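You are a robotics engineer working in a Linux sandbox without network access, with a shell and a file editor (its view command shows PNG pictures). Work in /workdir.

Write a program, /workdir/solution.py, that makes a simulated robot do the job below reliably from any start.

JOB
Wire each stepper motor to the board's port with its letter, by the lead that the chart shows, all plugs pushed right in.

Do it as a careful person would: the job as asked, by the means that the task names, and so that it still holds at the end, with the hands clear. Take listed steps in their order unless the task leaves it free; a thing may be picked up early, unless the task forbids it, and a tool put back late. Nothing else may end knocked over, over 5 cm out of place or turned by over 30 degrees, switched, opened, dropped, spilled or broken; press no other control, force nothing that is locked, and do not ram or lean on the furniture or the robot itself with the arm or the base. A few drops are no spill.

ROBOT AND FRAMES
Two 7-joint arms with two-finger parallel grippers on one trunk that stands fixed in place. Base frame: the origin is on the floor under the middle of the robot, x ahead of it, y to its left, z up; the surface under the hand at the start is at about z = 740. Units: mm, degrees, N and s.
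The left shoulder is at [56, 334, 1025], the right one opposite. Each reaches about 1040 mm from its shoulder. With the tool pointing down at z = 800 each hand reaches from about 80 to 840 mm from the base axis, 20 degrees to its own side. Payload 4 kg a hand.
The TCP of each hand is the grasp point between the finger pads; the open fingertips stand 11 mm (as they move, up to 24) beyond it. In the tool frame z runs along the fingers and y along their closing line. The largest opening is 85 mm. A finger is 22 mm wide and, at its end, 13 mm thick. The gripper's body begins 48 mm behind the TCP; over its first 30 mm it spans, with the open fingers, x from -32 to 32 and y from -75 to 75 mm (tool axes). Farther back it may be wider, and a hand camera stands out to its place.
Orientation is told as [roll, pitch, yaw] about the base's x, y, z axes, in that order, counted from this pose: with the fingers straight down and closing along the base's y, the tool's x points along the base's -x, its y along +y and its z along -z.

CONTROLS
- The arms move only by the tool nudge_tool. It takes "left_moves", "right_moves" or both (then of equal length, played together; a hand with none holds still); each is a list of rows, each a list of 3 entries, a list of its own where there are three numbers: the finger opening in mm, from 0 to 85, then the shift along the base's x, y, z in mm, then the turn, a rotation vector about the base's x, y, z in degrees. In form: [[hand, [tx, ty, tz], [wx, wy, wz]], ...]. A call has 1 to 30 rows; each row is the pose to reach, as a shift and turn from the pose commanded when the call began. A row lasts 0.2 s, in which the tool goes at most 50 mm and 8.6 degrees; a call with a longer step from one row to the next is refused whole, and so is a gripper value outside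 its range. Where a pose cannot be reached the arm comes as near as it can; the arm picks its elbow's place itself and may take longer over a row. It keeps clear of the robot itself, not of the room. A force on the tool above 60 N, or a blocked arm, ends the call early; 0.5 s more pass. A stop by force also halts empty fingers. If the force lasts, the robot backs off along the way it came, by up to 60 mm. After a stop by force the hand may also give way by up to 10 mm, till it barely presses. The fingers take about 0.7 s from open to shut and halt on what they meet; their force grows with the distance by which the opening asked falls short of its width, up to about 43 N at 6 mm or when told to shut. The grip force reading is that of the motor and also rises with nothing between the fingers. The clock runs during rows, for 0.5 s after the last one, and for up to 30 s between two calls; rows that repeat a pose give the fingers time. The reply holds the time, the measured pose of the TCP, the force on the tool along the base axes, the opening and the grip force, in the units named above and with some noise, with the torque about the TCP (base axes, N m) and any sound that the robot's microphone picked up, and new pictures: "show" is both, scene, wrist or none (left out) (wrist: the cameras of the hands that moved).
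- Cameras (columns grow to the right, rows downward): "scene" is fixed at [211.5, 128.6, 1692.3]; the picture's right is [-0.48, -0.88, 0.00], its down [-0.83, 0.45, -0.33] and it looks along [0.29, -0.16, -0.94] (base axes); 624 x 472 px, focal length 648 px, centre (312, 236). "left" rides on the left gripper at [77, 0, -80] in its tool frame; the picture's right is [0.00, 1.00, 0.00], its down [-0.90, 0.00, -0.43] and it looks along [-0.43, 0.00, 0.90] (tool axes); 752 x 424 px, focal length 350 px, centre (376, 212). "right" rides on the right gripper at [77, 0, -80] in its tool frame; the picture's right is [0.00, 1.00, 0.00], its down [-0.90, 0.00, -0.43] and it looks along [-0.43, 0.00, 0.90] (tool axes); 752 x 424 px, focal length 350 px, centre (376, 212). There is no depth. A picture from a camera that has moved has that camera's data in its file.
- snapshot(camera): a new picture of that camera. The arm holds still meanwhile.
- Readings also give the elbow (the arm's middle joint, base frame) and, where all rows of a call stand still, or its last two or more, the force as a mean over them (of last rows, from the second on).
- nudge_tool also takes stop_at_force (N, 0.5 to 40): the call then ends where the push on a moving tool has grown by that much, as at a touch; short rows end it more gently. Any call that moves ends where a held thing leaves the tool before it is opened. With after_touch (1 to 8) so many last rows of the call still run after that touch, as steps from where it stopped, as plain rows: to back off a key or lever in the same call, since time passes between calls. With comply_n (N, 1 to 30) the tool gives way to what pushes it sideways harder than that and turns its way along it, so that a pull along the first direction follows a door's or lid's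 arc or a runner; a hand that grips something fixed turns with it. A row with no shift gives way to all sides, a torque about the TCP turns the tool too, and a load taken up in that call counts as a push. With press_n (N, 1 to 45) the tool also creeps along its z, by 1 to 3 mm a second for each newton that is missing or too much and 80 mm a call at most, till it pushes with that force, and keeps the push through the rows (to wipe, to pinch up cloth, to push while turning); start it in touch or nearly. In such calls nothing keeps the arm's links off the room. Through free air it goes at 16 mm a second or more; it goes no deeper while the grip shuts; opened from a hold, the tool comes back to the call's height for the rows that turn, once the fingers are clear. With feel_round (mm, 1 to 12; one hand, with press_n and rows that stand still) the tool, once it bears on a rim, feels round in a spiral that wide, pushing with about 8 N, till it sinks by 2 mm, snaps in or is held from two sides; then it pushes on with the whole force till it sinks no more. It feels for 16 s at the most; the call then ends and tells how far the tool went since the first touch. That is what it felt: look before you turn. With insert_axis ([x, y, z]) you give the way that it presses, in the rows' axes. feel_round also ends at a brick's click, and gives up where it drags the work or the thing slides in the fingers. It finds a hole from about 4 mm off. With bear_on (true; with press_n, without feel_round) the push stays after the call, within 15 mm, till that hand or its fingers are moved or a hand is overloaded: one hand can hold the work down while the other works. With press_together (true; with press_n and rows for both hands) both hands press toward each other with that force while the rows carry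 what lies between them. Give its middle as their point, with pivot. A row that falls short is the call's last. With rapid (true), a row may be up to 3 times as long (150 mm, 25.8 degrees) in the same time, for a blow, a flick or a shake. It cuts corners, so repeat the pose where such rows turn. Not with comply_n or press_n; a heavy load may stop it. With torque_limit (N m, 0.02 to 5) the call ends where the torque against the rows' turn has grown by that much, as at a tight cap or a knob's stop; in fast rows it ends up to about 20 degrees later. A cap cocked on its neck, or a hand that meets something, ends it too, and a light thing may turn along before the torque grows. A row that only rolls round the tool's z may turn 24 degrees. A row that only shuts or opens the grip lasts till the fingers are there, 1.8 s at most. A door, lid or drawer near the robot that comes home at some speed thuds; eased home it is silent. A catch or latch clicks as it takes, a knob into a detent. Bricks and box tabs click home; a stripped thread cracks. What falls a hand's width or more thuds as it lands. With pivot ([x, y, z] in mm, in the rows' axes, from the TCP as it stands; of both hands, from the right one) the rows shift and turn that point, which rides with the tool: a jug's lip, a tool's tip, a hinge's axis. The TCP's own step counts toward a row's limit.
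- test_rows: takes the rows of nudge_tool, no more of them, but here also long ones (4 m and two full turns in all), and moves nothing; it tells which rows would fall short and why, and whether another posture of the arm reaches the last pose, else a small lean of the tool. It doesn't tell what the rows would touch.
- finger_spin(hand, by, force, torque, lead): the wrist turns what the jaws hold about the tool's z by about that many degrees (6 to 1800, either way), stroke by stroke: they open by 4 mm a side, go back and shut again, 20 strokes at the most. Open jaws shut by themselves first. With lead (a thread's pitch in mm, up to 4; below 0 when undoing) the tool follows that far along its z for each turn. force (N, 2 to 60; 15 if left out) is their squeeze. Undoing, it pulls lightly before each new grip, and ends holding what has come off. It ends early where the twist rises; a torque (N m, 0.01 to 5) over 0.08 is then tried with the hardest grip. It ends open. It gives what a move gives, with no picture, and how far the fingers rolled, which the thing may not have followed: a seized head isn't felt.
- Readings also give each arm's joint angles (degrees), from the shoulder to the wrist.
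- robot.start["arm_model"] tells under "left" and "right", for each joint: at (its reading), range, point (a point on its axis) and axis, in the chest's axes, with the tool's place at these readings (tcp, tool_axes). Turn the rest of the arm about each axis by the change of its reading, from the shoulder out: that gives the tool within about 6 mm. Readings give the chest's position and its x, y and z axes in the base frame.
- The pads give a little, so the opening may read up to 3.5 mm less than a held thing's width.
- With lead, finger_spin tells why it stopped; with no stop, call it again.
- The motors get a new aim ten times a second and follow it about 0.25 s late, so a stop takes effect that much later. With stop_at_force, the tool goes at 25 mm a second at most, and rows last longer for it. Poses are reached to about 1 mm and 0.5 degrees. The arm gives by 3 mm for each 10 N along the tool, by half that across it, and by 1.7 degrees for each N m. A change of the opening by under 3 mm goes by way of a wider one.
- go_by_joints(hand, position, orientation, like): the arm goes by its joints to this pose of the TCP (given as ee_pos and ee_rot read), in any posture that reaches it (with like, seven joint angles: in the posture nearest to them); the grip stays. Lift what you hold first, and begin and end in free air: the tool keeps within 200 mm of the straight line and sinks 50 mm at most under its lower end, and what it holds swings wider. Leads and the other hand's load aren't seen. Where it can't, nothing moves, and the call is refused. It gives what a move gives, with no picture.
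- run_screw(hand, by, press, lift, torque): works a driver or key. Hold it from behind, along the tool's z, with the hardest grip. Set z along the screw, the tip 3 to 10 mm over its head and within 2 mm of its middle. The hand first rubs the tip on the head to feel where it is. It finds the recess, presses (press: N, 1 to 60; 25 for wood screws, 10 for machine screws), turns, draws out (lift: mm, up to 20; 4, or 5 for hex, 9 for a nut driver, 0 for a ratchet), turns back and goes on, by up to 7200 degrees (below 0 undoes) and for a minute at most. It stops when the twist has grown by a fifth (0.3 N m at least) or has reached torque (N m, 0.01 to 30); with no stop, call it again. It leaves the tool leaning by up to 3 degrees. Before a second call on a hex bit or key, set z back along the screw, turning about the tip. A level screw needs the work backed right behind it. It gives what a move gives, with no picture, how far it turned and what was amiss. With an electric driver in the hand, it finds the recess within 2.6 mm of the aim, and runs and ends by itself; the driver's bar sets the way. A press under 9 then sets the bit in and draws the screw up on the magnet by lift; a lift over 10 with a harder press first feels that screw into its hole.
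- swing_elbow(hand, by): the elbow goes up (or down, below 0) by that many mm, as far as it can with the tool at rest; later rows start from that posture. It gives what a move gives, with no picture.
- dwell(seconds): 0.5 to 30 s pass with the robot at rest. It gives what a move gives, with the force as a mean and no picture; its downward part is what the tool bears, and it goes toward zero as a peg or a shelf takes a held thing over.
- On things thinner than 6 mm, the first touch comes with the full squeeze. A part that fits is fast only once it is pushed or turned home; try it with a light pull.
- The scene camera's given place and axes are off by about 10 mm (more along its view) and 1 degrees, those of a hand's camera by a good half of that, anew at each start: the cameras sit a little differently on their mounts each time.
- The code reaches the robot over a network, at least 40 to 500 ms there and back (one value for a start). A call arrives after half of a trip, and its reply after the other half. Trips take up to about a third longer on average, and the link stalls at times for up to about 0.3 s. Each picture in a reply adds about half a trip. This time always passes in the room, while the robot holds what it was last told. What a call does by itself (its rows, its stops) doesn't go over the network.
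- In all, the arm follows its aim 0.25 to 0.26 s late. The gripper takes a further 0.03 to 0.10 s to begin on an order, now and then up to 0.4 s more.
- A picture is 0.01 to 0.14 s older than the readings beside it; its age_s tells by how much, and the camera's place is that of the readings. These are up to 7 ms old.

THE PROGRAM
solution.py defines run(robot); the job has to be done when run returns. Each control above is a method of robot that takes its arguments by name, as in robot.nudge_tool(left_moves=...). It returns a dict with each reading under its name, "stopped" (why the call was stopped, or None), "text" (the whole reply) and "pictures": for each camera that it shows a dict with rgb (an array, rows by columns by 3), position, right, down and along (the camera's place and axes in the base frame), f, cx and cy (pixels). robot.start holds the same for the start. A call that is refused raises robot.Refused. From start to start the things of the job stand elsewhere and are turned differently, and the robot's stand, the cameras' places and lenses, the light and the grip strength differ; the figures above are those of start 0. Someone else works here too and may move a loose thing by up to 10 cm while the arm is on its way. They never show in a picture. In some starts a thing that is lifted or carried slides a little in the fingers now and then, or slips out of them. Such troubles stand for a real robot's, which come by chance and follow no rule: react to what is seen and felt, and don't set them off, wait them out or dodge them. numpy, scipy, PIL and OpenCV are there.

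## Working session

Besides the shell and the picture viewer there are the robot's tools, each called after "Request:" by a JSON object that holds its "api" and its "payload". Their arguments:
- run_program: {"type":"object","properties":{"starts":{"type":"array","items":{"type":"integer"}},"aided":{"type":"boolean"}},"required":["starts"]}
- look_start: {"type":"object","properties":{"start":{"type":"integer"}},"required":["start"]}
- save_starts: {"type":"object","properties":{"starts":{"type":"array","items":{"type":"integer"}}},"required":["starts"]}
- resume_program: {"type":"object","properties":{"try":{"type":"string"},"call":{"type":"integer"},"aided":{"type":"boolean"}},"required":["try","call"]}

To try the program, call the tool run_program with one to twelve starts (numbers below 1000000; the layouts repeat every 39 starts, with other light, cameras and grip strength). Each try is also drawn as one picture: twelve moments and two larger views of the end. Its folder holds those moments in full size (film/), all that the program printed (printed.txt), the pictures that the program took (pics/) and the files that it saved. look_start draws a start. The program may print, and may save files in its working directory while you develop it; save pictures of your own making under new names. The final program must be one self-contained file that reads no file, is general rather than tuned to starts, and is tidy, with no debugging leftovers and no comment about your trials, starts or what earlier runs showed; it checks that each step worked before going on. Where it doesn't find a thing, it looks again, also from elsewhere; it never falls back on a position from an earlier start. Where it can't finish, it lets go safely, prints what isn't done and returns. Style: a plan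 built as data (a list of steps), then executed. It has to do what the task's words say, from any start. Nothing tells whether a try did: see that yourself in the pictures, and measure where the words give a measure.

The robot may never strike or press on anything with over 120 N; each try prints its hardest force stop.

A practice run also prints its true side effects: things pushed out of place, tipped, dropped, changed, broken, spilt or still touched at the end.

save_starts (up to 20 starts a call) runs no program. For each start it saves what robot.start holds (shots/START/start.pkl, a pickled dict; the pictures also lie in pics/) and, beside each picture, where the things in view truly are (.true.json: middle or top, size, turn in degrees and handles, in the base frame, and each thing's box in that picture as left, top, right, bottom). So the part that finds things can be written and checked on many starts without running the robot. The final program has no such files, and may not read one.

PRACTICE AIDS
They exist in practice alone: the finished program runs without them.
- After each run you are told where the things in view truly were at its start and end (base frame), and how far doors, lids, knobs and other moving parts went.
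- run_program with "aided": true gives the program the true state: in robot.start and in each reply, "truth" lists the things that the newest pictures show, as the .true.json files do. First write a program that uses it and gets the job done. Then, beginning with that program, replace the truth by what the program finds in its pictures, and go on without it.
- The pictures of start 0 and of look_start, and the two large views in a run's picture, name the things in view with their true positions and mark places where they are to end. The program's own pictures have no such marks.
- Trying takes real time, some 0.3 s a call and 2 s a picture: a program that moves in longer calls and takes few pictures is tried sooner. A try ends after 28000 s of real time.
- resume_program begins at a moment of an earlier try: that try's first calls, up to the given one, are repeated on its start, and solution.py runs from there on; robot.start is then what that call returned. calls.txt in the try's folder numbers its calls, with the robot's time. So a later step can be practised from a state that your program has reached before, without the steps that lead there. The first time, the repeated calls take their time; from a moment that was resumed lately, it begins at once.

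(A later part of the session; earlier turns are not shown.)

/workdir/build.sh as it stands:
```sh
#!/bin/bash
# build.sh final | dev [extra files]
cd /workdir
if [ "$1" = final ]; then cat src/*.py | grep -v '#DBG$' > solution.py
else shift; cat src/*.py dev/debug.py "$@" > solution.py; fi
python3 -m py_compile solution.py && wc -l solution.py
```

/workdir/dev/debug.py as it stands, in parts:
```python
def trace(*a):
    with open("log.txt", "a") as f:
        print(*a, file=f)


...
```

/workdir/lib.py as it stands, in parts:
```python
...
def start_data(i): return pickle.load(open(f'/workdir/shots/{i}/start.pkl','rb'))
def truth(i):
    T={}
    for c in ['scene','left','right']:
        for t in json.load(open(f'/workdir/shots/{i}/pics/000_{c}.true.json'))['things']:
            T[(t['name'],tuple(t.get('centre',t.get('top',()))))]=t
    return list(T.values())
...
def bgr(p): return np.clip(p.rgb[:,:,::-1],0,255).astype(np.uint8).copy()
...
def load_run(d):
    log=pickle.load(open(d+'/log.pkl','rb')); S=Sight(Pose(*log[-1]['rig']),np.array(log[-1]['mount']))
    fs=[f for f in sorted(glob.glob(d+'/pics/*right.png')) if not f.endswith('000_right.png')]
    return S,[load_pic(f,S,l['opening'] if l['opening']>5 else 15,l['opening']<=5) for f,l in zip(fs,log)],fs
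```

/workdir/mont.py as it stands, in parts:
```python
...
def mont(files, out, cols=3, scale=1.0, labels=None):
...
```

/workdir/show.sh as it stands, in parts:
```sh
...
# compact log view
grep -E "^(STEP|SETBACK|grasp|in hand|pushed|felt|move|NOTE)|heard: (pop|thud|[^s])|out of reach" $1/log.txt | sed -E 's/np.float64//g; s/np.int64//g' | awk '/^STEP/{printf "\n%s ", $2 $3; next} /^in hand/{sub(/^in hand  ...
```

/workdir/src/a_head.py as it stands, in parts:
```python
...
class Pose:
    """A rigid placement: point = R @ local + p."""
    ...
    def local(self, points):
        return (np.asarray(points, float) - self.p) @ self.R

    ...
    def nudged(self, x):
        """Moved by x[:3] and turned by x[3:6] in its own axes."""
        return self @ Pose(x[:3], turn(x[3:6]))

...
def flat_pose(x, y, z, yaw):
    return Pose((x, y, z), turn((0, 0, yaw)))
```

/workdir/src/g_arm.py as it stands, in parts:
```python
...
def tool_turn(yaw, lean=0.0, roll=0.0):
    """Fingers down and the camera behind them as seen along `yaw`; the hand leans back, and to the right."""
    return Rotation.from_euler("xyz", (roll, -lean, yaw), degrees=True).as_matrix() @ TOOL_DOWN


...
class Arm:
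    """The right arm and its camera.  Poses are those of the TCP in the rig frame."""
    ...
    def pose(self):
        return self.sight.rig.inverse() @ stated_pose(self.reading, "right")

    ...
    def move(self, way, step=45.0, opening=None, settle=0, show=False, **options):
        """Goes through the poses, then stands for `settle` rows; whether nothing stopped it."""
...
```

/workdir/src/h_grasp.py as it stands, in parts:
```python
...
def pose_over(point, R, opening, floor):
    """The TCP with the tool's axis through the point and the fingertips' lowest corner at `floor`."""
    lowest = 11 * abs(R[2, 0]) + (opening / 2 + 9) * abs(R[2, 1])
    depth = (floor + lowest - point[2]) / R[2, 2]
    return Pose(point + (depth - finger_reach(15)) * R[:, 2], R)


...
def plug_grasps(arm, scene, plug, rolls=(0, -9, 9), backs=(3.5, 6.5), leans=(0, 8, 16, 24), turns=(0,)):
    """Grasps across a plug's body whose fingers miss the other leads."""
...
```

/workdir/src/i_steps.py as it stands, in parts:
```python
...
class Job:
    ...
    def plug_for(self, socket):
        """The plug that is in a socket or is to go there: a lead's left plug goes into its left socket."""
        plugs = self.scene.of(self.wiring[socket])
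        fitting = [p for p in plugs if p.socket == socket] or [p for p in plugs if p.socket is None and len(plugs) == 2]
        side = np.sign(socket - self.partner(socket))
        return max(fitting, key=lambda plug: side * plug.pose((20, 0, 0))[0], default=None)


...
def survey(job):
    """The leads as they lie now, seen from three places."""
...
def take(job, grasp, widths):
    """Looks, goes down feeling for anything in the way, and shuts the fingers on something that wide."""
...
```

View /workdir/v/a.png

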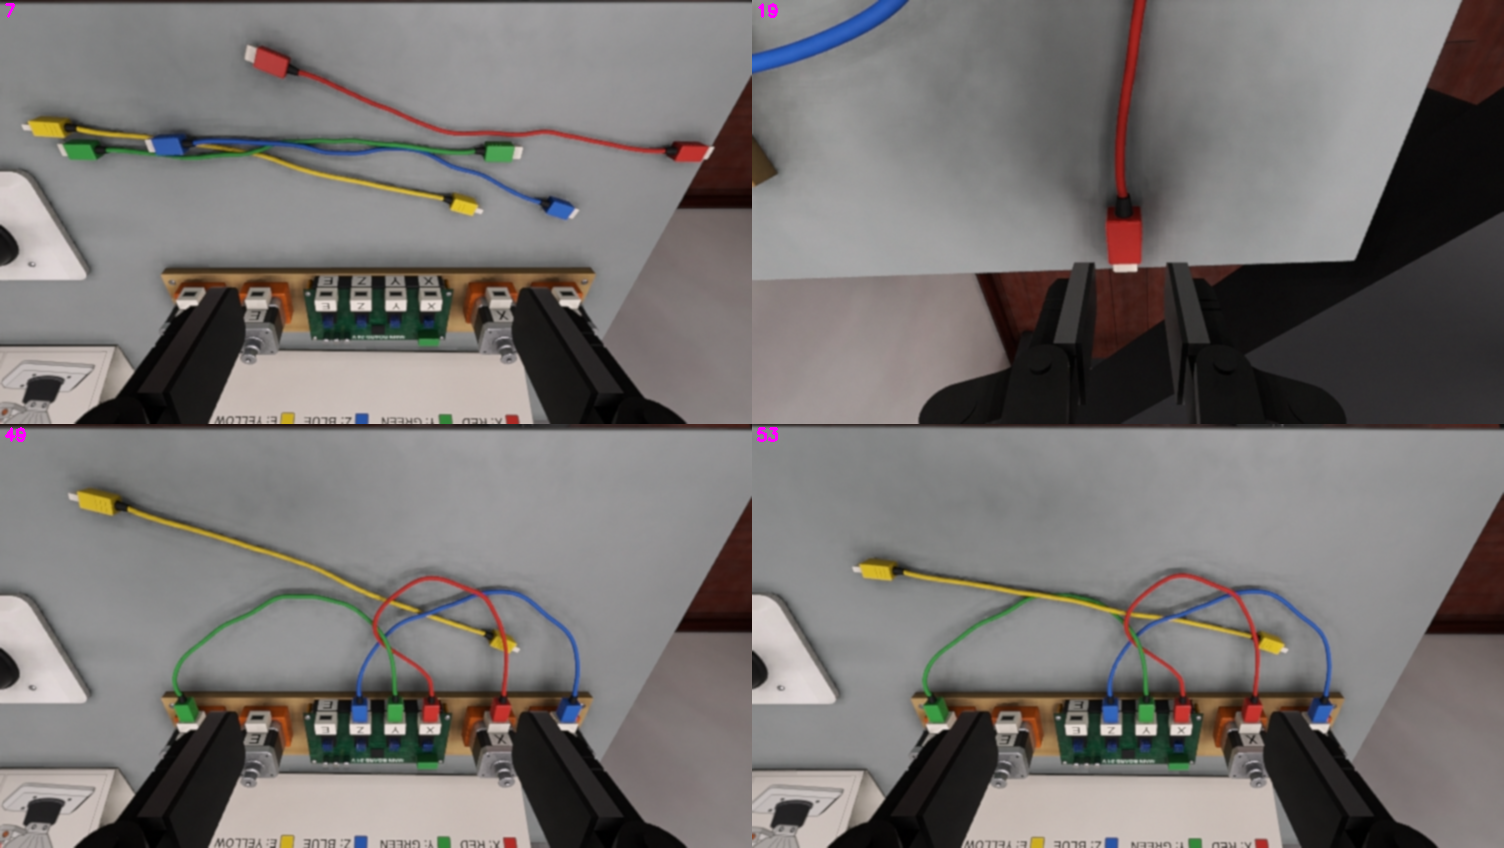

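```bash
cd /workdir && python3 -c "
from lib import *
for t in truth(18):
    if 'yellow' in t['name'] or 'green' in t['name']: print(t)
print(start_data(0)['arm_model']['right'])
import pickle
l=pickle.load(open('runs/010_start18/log.pkl','rb'))[-1]; print(l['rig'],l['mount'])
"; grep -n "" runs/010_start18/calls.txt | awk '$2>280 && $2<300'
```

```text
{'name': 'green motor lead', 'centre': [526.0, -106.0, 746.0], 'corners': [[412.0, 11.0, 746.0], [642.0, -222.0, 746.0], [642.0, -222.0, 746.0], [412.0, 11.0, 746.0]], 'top_z': 750.0, 'box': [431, 17, 704, 237]}
{'name': 'green plug', 'centre': [399.0, 24.0, 747.0], 'size': [15.0, 13.0, 41.0], 'yaw': -135.0, 'tilt': 93, 'foot_top_z': [739.0, 755.0], 'box': [699, 0, 741, 20]}
{'name': 'green plug', 'centre': [655.0, -235.0, 746.0], 'size': [15.0, 13.0, 41.0], 'yaw': 43.0, 'tilt': 90, 'foot_top_z': [740.0, 753.0], 'box': [404, 234, 434, 259]}
{'name': 'yellow motor lead', 'centre': [549.0, -111.0, 747.0], 'corners': [[639.0, -248.0, 747.0], [639.0, -248.0, 747.0], [462.0, 29.0, 747.0], [462.0, 29.0, 747.0]], 'top_z': 754.0, 'box': [410, 76, 702, 236]}
{'name': 'yellow plug', 'centre': [454.0, 46.0, 747.0], 'size': [15.0, 13.0, 41.0], 'yaw': -45.0, 'tilt': 90, 'foot_top_z': [740.0, 755.0], 'box': [698, 54, 751, 80]}
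{'name': 'yellow plug', 'centre': [651.0, -262.0, 748.0], 'size': [15.0, 13.0, 41.0], 'yaw': -50.0, 'tilt': 92, 'foot_top_z': [740.0, 756.0], 'box': [383, 232, 412, 257]}
{'at': [16.16, 21.03, -22.37, 73.39, 7.87, 87.07, 142.42], 'range': [[-175.0, 175.0], [-126.0, 126.0], [-175.0, 175.0], [2.0, 145.0], [-175.0, 175.0], [-117.0, 117.0], [-175.0, 175.0]], 'point': [[60.0, -330.0, -128.4], [61.5, -335.2, 0.0], [135.8, -320.3, 196.4], [204.5, -294.2, 393.6], [365.7, -162.2, 383.8], [449.4, -97.6, 378.4], [449.3, -97.5, 210.9]], 'axis': [[0.0, 0.0, 1.0], [-0.2783, 0.9605, 0.0], [-0.3447, -0.0999, -0.9334], [-0.5986, 0.7894, 0.1366], [-0.7915, -0.609, 0.0512], [-0.6098, 0.7925, -0.0002], [-0.0001, 0.0002, 1.0]], 'slides': [False, False, False, False, False, False, False], 'tcp': [449.3, -97.5, 68.9], 'tool_axes': [[-1.0, 0.0, -0.0001], [0.0, 1.0, -0.0002], [0.0001, -0.0002, -1.0]]}
(array([574.68285894,  51.77993526, 740.        ]), array([[ 0.7079566 ,  0.70625594,  0.        ],
       [-0.70625594,  0.7079566 ,  0.        ],
       [ 0.        ,  0.        ,  1.        ]])) [-0.95789525 -1.24810198  7.09273615 -0.16955992  0.15730146 -0.20399384]
116:116 281.2 s nudge_tool
117:117 283.1 s nudge_tool
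118:118 285.0 s nudge_tool
119:119 290.2 s test_rows
120:120 294.6 s nudge_tool
121:121 295.8 s nudge_tool
122:122 297.5 s nudge_tool
123:123 299.2 s nudge_tool
```

```bash
cd /workdir && cat > dev/exp1.py <<'EOF'


def resumed(robot, rig, mount):
    job = Job(Arm(robot))
    job.arm.sight.rig, job.arm.sight.mount = flat_pose(*rig), np.array(mount)
    job.wiring = {0:'blue',1:'red',2:'red',3:'green',4:'blue',5:'yellow',6:'yellow',7:'green'}
    return job


def state(job, tag, colour="yellow"):
    r = job.arm.robot.snapshot(camera="scene")
    trace("STATE", tag, [(job.arm.sight.rig.local(t["centre"]).round().tolist(), t["yaw"], t["tilt"], t["foot_top_z"]) for t in r["truth"] if t["name"] == colour + " plug"],
          np.round(job.arm.reading["right_joint angles"]).tolist())


def run(robot):
    job = resumed(robot, (574.68, 51.78, 740, -44.93), [-0.96, -1.25, 7.09, -0.17, 0.16, -0.2]); arm = job.arm
    scene = survey(job); plug = job.plug_for(6)
    g = next(plug_grasps(arm, scene, plug, (0,), (3.5,), (0,)))
    take(job, g, (11, 21))
    start = arm.pose
    spot = start((0, 0, 20))
    state(job, "held")
    for roll in (0, 30, 50, 70, 90, 110, 90, 60):
        R = tool_turn(plug.yaw, 0, roll)
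        z = 30 if roll < 60 else 60 if roll < 80 else 90 if roll < 100 else 130
        arm.move([Pose(np.r_[spot[:2] + (20, 20), z] - 20 * R[:, 2], R)], step=20, settle=2)
        state(job, roll)
    R = tool_turn(plug.yaw, 0, 60)
    arm.move([pose_over(np.r_[spot[:2] + (20, 20), 10], R, 18, 1.0)], step=10)
    state(job, "low")
    arm.move([arm.pose], opening=20, settle=2)
    state(job, "open")
    arm.move([arm.pose.nudged((0, 0, -40, 0, 0, 0))], step=5)
    state(job, "off")
EOF
./build.sh dev dev/exp1.py
```

```text
1387 solution.py
```

Request:
{"api": "resume_program", "payload": {"try": "010_start18", "call": 118, "aided": true}}

```text
start 18: the program ran to its end; ended at 323 s after 30 calls; force stops 0; side effects: none; picture: runs/011_start18/film.png
truly, at the start (base frame, mm): green motor lead middle [526.0, -106.0, 746.0]; green plug middle [399.0, 24.0, 747.0], turned -135.0 degrees; green plug middle [655.0, -235.0, 746.0], turned 43.0 degrees; red motor lead middle [392.0, -1.0, 743.0]; red plug middle [280.0, 143.0, 746.0], turned 43.0 degrees; red plug middle [478.0, -160.0, 746.0], turned -157.0 degrees; yellow motor lead middle [549.0, -111.0, 747.0]; yellow plug middle [454.0, 46.0, 747.0], turned -45.0 degrees; yellow plug middle [651.0, -262.0, 748.0], turned -50.0 degrees; blue motor lead middle [478.0, -43.0, 745.0]; blue plug middle [391.0, 116.0, 746.0], turned 26.0 degrees; blue plug middle [593.0, -183.0, 751.0], turned -133.0 degrees; printed robot hand middle [818.0, -272.0, 818.0], turned -45.0 degrees; wiring chart middle [759.0, 212.0, 873.0], turned -46.0 degrees
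truly, at the end (base frame, mm): green motor lead middle [568.0, -72.0, 769.0]; green plug middle [553.0, 55.0, 780.0], turned 135.0 degrees; green plug middle [704.0, -95.0, 780.0], turned 135.0 degrees; red motor lead middle [463.0, 26.0, 770.0]; red plug middle [478.0, 131.0, 780.0], turned -45.0 degrees; red plug middle [528.0, 81.0, 780.0], turned -45.0 degrees; yellow motor lead middle [515.0, -93.0, 745.0]; yellow plug middle [427.0, 67.0, 747.0], turned -150.0 degrees; yellow plug middle [595.0, -257.0, 747.0], turned 23.0 degrees; blue motor lead middle [444.0, 50.0, 765.0]; blue plug middle [428.0, 181.0, 780.0], turned -44.0 degrees; blue plug middle [579.0, 30.0, 780.0], turned -45.0 degrees; printed robot hand middle [818.0, -272.0, 818.0], turned -45.0 degrees
truly, parts that move: little finger link turns from 0 (shut) to 95 (open) degrees: 85 at the start, 85 to 85 on the way, 85 at the end; little finger tip turns from 0 (shut) to 95 (open) degrees: 85 at the start, 85 to 85 on the way, 85 at the end
```

```bash
cd /workdir && grep -E "STATE|out of|stopped" runs/011_start18/log.txt | cut -c1-250
```

```text
STATE held [([-124.0, -75.0, 7.0], -65.0, 90, [740.0, 755.0]), ([216.0, -209.0, 8.0], 26.0, 90, [740.0, 755.0])] [-4.0, 50.0, -23.0, 89.0, -156.0, -45.0, -88.0]
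STATE 0 [([-110.0, -82.0, 8.0], -65.0, 91, [740.0, 756.0]), ([237.0, -190.0, 28.0], 21.0, 90, [761.0, 776.0])] [-4.0, 51.0, -24.0, 82.0, -157.0, -52.0, -86.0]
STATE 30 [([-110.0, -82.0, 7.0], -121.0, 90, [740.0, 755.0]), ([237.0, -189.0, 30.0], 22.0, 93, [759.0, 781.0])] [-13.0, 43.0, -19.0, 115.0, -135.0, 3.0, -104.0]
STATE 50 [([-111.0, -84.0, 10.0], -148.0, 92, [740.0, 760.0]), ([237.0, -189.0, 29.0], 25.0, 93, [758.0, 780.0])] [-11.0, 50.0, -5.0, 129.0, -145.0, 47.0, -86.0]
STATE 70 [([-109.0, -96.0, 6.0], -146.0, 90, [740.0, 753.0]), ([237.0, -187.0, 59.0], 26.0, 91, [790.0, 808.0])] [-21.0, 64.0, -9.0, 133.0, -140.0, 77.0, -72.0]
STATE 90 [([-101.0, -98.0, 6.0], -148.0, 90, [740.0, 753.0]), ([236.0, -189.0, 91.0], 26.0, 90, [824.0, 837.0])] [-27.0, 79.0, -11.0, 128.0, -126.0, 98.0, -62.0]
STATE 110 [([-85.0, -101.0, 6.0], -148.0, 90, [740.0, 753.0]), ([236.0, -188.0, 130.0], 26.0, 89, [861.0, 879.0])] [-34.0, 92.0, -21.0, 117.0, -110.0, 102.0, -53.0]
STATE 90 [([-96.0, -98.0, 6.0], -151.0, 90, [740.0, 753.0]), ([237.0, -189.0, 91.0], 26.0, 90, [824.0, 837.0])] [-34.0, 81.0, -18.0, 128.0, -124.0, 90.0, -56.0]
STATE 60 [([-106.0, -96.0, 7.0], -150.0, 94, [739.0, 755.0]), ([237.0, -189.0, 59.0], 25.0, 92, [789.0, 809.0])] [-24.0, 55.0, -18.0, 132.0, -147.0, 56.0, -72.0]
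STATE low [([-115.0, -94.0, 7.0], -150.0, 91, [740.0, 754.0]), ([231.0, -203.0, 22.0], 25.0, 92, [752.0, 772.0])] [-24.0, 62.0, -15.0, 133.0, -146.0, 62.0, -68.0]
STATE open [([-115.0, -94.0, 7.0], -150.0, 91, [740.0, 753.0]), ([231.0, -201.0, 23.0], 20.0, 98, [751.0, 775.0])] [-24.0, 62.0, -15.0, 133.0, -146.0, 62.0, -68.0]
STATE off [([-115.0, -94.0, 7.0], -150.0, 90, [740.0, 753.0]), ([232.0, -204.0, 7.0], 23.0, 93, [740.0, 755.0])] [-28.0, 60.0, -14.0, 138.0, -142.0, 64.0, -67.0]
```

```bash
cd /workdir
python3 -c "
from lib import *
from mont import *
ims=[]
for s in (6,12,9,14):
    S,P,fs=load_run('runs/010_start%d'%s); ims.append(bgr(P[-2]))
mont(ims,'v/a.png',2,1.0,labels=[6,12,9,14])"; ls runs/011_start18/film | tail -3
```

```text
09_308s.png
10_316s.png
11_323s.png
```

View /workdir/v/a.png

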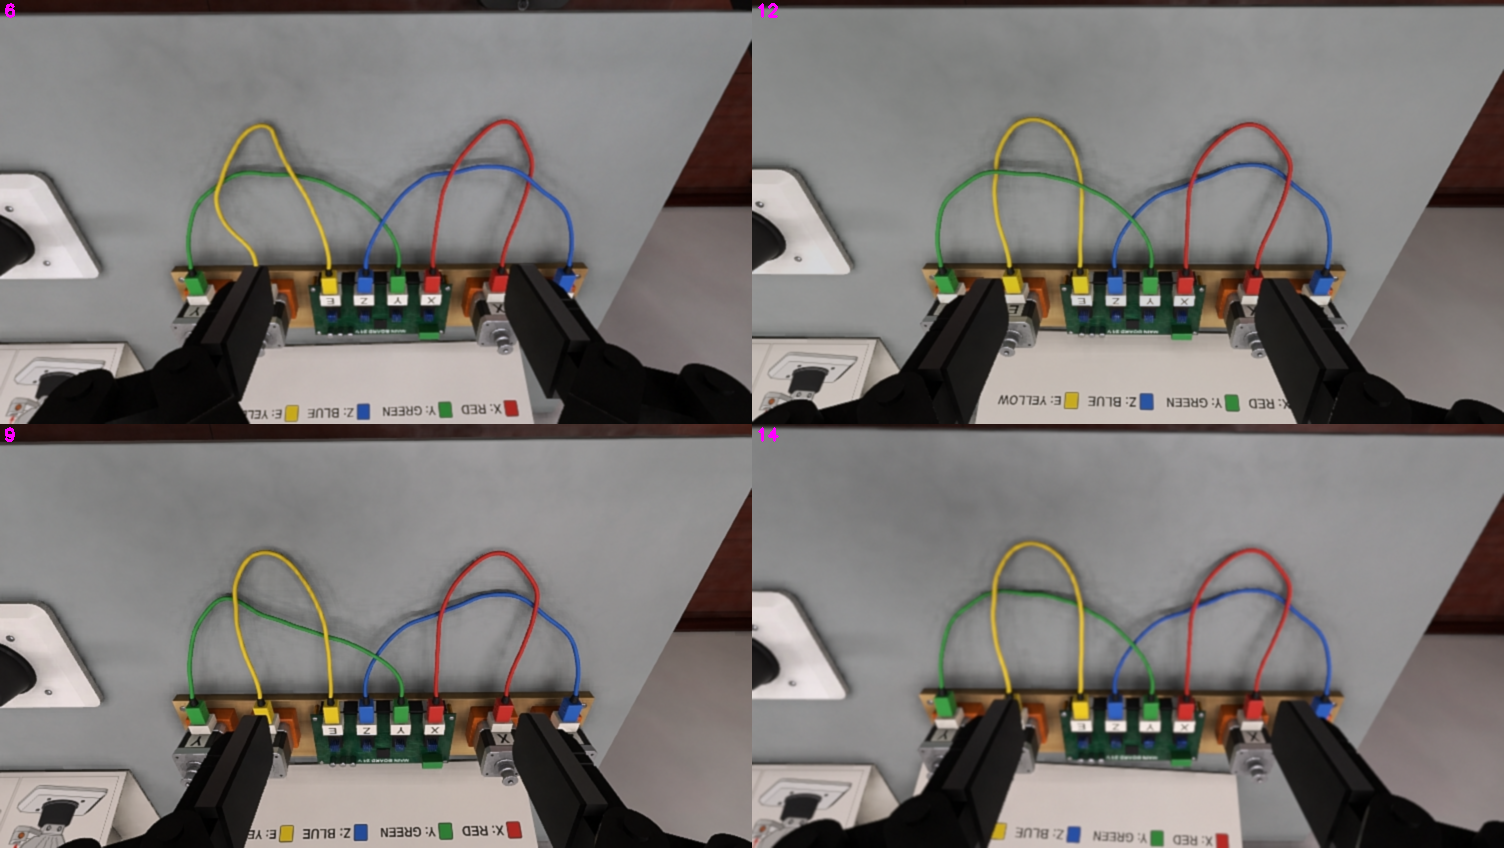

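```bash
cd /workdir && grep -E "option|NOTE|SETBACK" runs/010_start6/log.txt | sed -n 9,30p | cut -c1-150; grep -E "seen" runs/010_start6/log.txt | sed -n 9,16p| sed -E 's/np.float64//g'; grep -B8 -A1 "SETBACK" runs/010_start14/log.txt | cut -c1-220; grep -v "^left_" runs/010_start6/calls.txt | sed -n 36,42p
```

```text
SETBACK the arm cannot reach the lead
SETBACK the arm cannot reach the lead
   option 5.93 4.48 True 100.0 [-20.3, -114.5, 24.3] y-6.2 l-0.0 r0.0 -> [-100.3, -194.5, 25.3] y-6.2 l-0.0 r0.0
   option 6.08 4.48 True 100.0 [-20.3, -114.5, 24.3] y-6.2 l-0.0 r0.0 -> [-120.3, -194.5, 25.3] y-6.2 l-0.0 r0.0
   option 6.08 4.48 True 100.0 [-20.3, -114.5, 24.3] y-6.2 l-0.0 r0.0 -> [-100.3, -214.5, 25.3] y-6.2 l-0.0 r0.0
   option 6.17 4.72 True 100.0 [-20.3, -114.5, 24.3] y173.8 l-0.0 r0.0 -> [-100.3, -194.5, 25.3] y173.8 l-0.0 r0.0
   option 6.27 4.67 True 108.0 [-28.3, -113.9, 24.3] y-3.2 l-0.0 r0.0 -> [-128.3, -193.9, 25.3] y-3.2 l-0.0 r0.0
   option 6.27 4.67 True 108.0 [-28.3, -113.9, 24.3] y-3.2 l-0.0 r0.0 -> [-108.3, -213.9, 25.3] y-3.2 l-0.0 r0.0
   option 6.32 4.72 True 100.0 [-20.3, -114.5, 24.3] y173.8 l-0.0 r0.0 -> [-120.3, -194.5, 25.3] y173.8 l-0.0 r0.0
   option 6.32 4.72 True 100.0 [-20.3, -114.5, 24.3] y173.8 l-0.0 r0.0 -> [-100.3, -214.5, 25.3] y173.8 l-0.0 r0.0
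   option 11.26 7.82 True 132.0 [44.6, -38.1, 26.5] y137.2 l30.0 r0.0 -> [204.6, -138.1, 27.5] y137.2 l30.0 r0.0
   option 12.27 7.81 True 140.0 [49.9, -44.2, 26.5] y134.2 l30.0 r0.0 -> [209.9, -144.2, 27.5] y134.2 l30.0 r0.0
   option 13.03 7.82 True 132.0 [44.6, -38.1, 26.5] y137.2 l30.0 r0.0 -> [204.6, -158.1, 27.5] y137.2 l30.0 r0.0
   option 13.27 7.81 True 140.0 [49.9, -44.2, 26.5] y134.2 l30.0 r0.0 -> [209.9, -124.2, 27.5] y134.2 l30.0 r0.0
   option 13.44 7.82 True 132.0 [44.6, -38.1, 26.5] y137.2 l30.0 r0.0 -> [184.6, -158.1, 27.5] y137.2 l30.0 r0.0
   option 13.79 7.81 True 140.0 [49.9, -44.2, 26.5] y134.2 l30.0 r0.0 -> [189.9, -144.2, 27.5] y134.2 l30.0 r0.0
   option 20.86 5.32 False 132.0 [74.3, -76.4, 24.3] y134.5 l-0.0 r0.0 -> [94.3, -96.4, 25.3] y134.5 l-0.0 r0.0
   option 21.01 5.48 False 132.0 [74.3, -76.4, 24.3] y-45.5 l-0.0 r0.0 -> [94.3, -96.4, 25.3] y-45.5 l-0.0 r0.0
   seen red ([105.1, -35.5, 7.3], [2.8, -1.0, 9.1]) 1.77 
   seen red ([-256.5, -85.6, 7.4], [-3.3, -0.7, -172.4]) 1.76 
   seen green ([148.9, -228.4, 6.7], [-0.5, -0.0, -4.7]) 1.78 
   seen green ([-215.1, -199.1, 7.0], [1.0, -0.4, 175.7]) 1.76 
   seen blue ([-116.7, -137.4, 6.8], [-2.6, 0.3, -165.3]) 1.78 
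   seen blue ([235.6, -39.6, 6.5], [2.5, -0.5, 16.8]) 1.73 
   seen yellow ([270.2, -155.9, 6.9], [1.6, -0.2, -29.1]) 1.77 
   seen yellow ([-38.4, -15.5, 7.7], [-6.1, 0.2, -172.4]) 1.76 
   seen yellow ([-156.5, -149.4, 8.9], [-5.3, -0.5, 174.0]) 1.74 
   seen yellow ([124.6, -12.6, 41.8], [-1.7, -0.5, 91.2]) 1.68 socket 6
   truth [('b', [-195.2, -12.9, 40.0], 90), ('b', [17.8, -11.9, 41.0], 90), ('g', [-63.3, -200.9, 6.0], 187), ('g', [298.7, -157.0, 6.0], 7), ('r', [-187.3, -191.9, 6.0], 186), ('r', [175.7, -153.9, 6.0], 6), ('y', [-156
grasp yellow [-153.0, -149.7, 27.2] y174.0 l-0.0 r0.0 20 0.0 4.97
      t150.5 [-153.9, -150.7, 66.0] y174.2 l0.1 r0.1 F [-0.4, -0.1, -0.6] o 19.3 q [-7, 52, -69, 121, -117, -56, -15] PIC24  
closer yellow 1.75 [ 1.  10.5] [0.58 0.95 0.96 0.57] ([-156.6, -148.7, 7.1], [-6.7, -1.4, 175.0])
      t151.8 [-154.6, -148.7, 51.4] y174.2 l-0.1 r-0.2 F [-1.2, 0.2, 0.6] o 19.3 q [-5, 54, -67, 122, -114, -55, -16]   
      t153.5 [-153.5, -147.3, 35.8] y174.2 l-0.2 r-0.3 F [0.1, 0.4, -0.2] o 19.3 q [-4, 55, -64, 122, -112, -53, -18]  stopped in row 5 (right hand): the force on the tool changed by as much as was asked; the commanded  
SETBACK the fingers met something on the way down
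      t154.7 [-153.5, -147.3, 35.8] y174.2 l-0.2 r-0.3 F [0.2, -0.2, -0.0] o 23.4 q [-4, 55, -64, 122, -112, -53, -18]   
36 105.9 s nudge_tool
37 107.8 s nudge_tool
38 116.9 s test_rows
39 120.9 s nudge_tool
40 122.3 s nudge_tool
41 124.0 s nudge_tool
42 125.4 s nudge_tool
```

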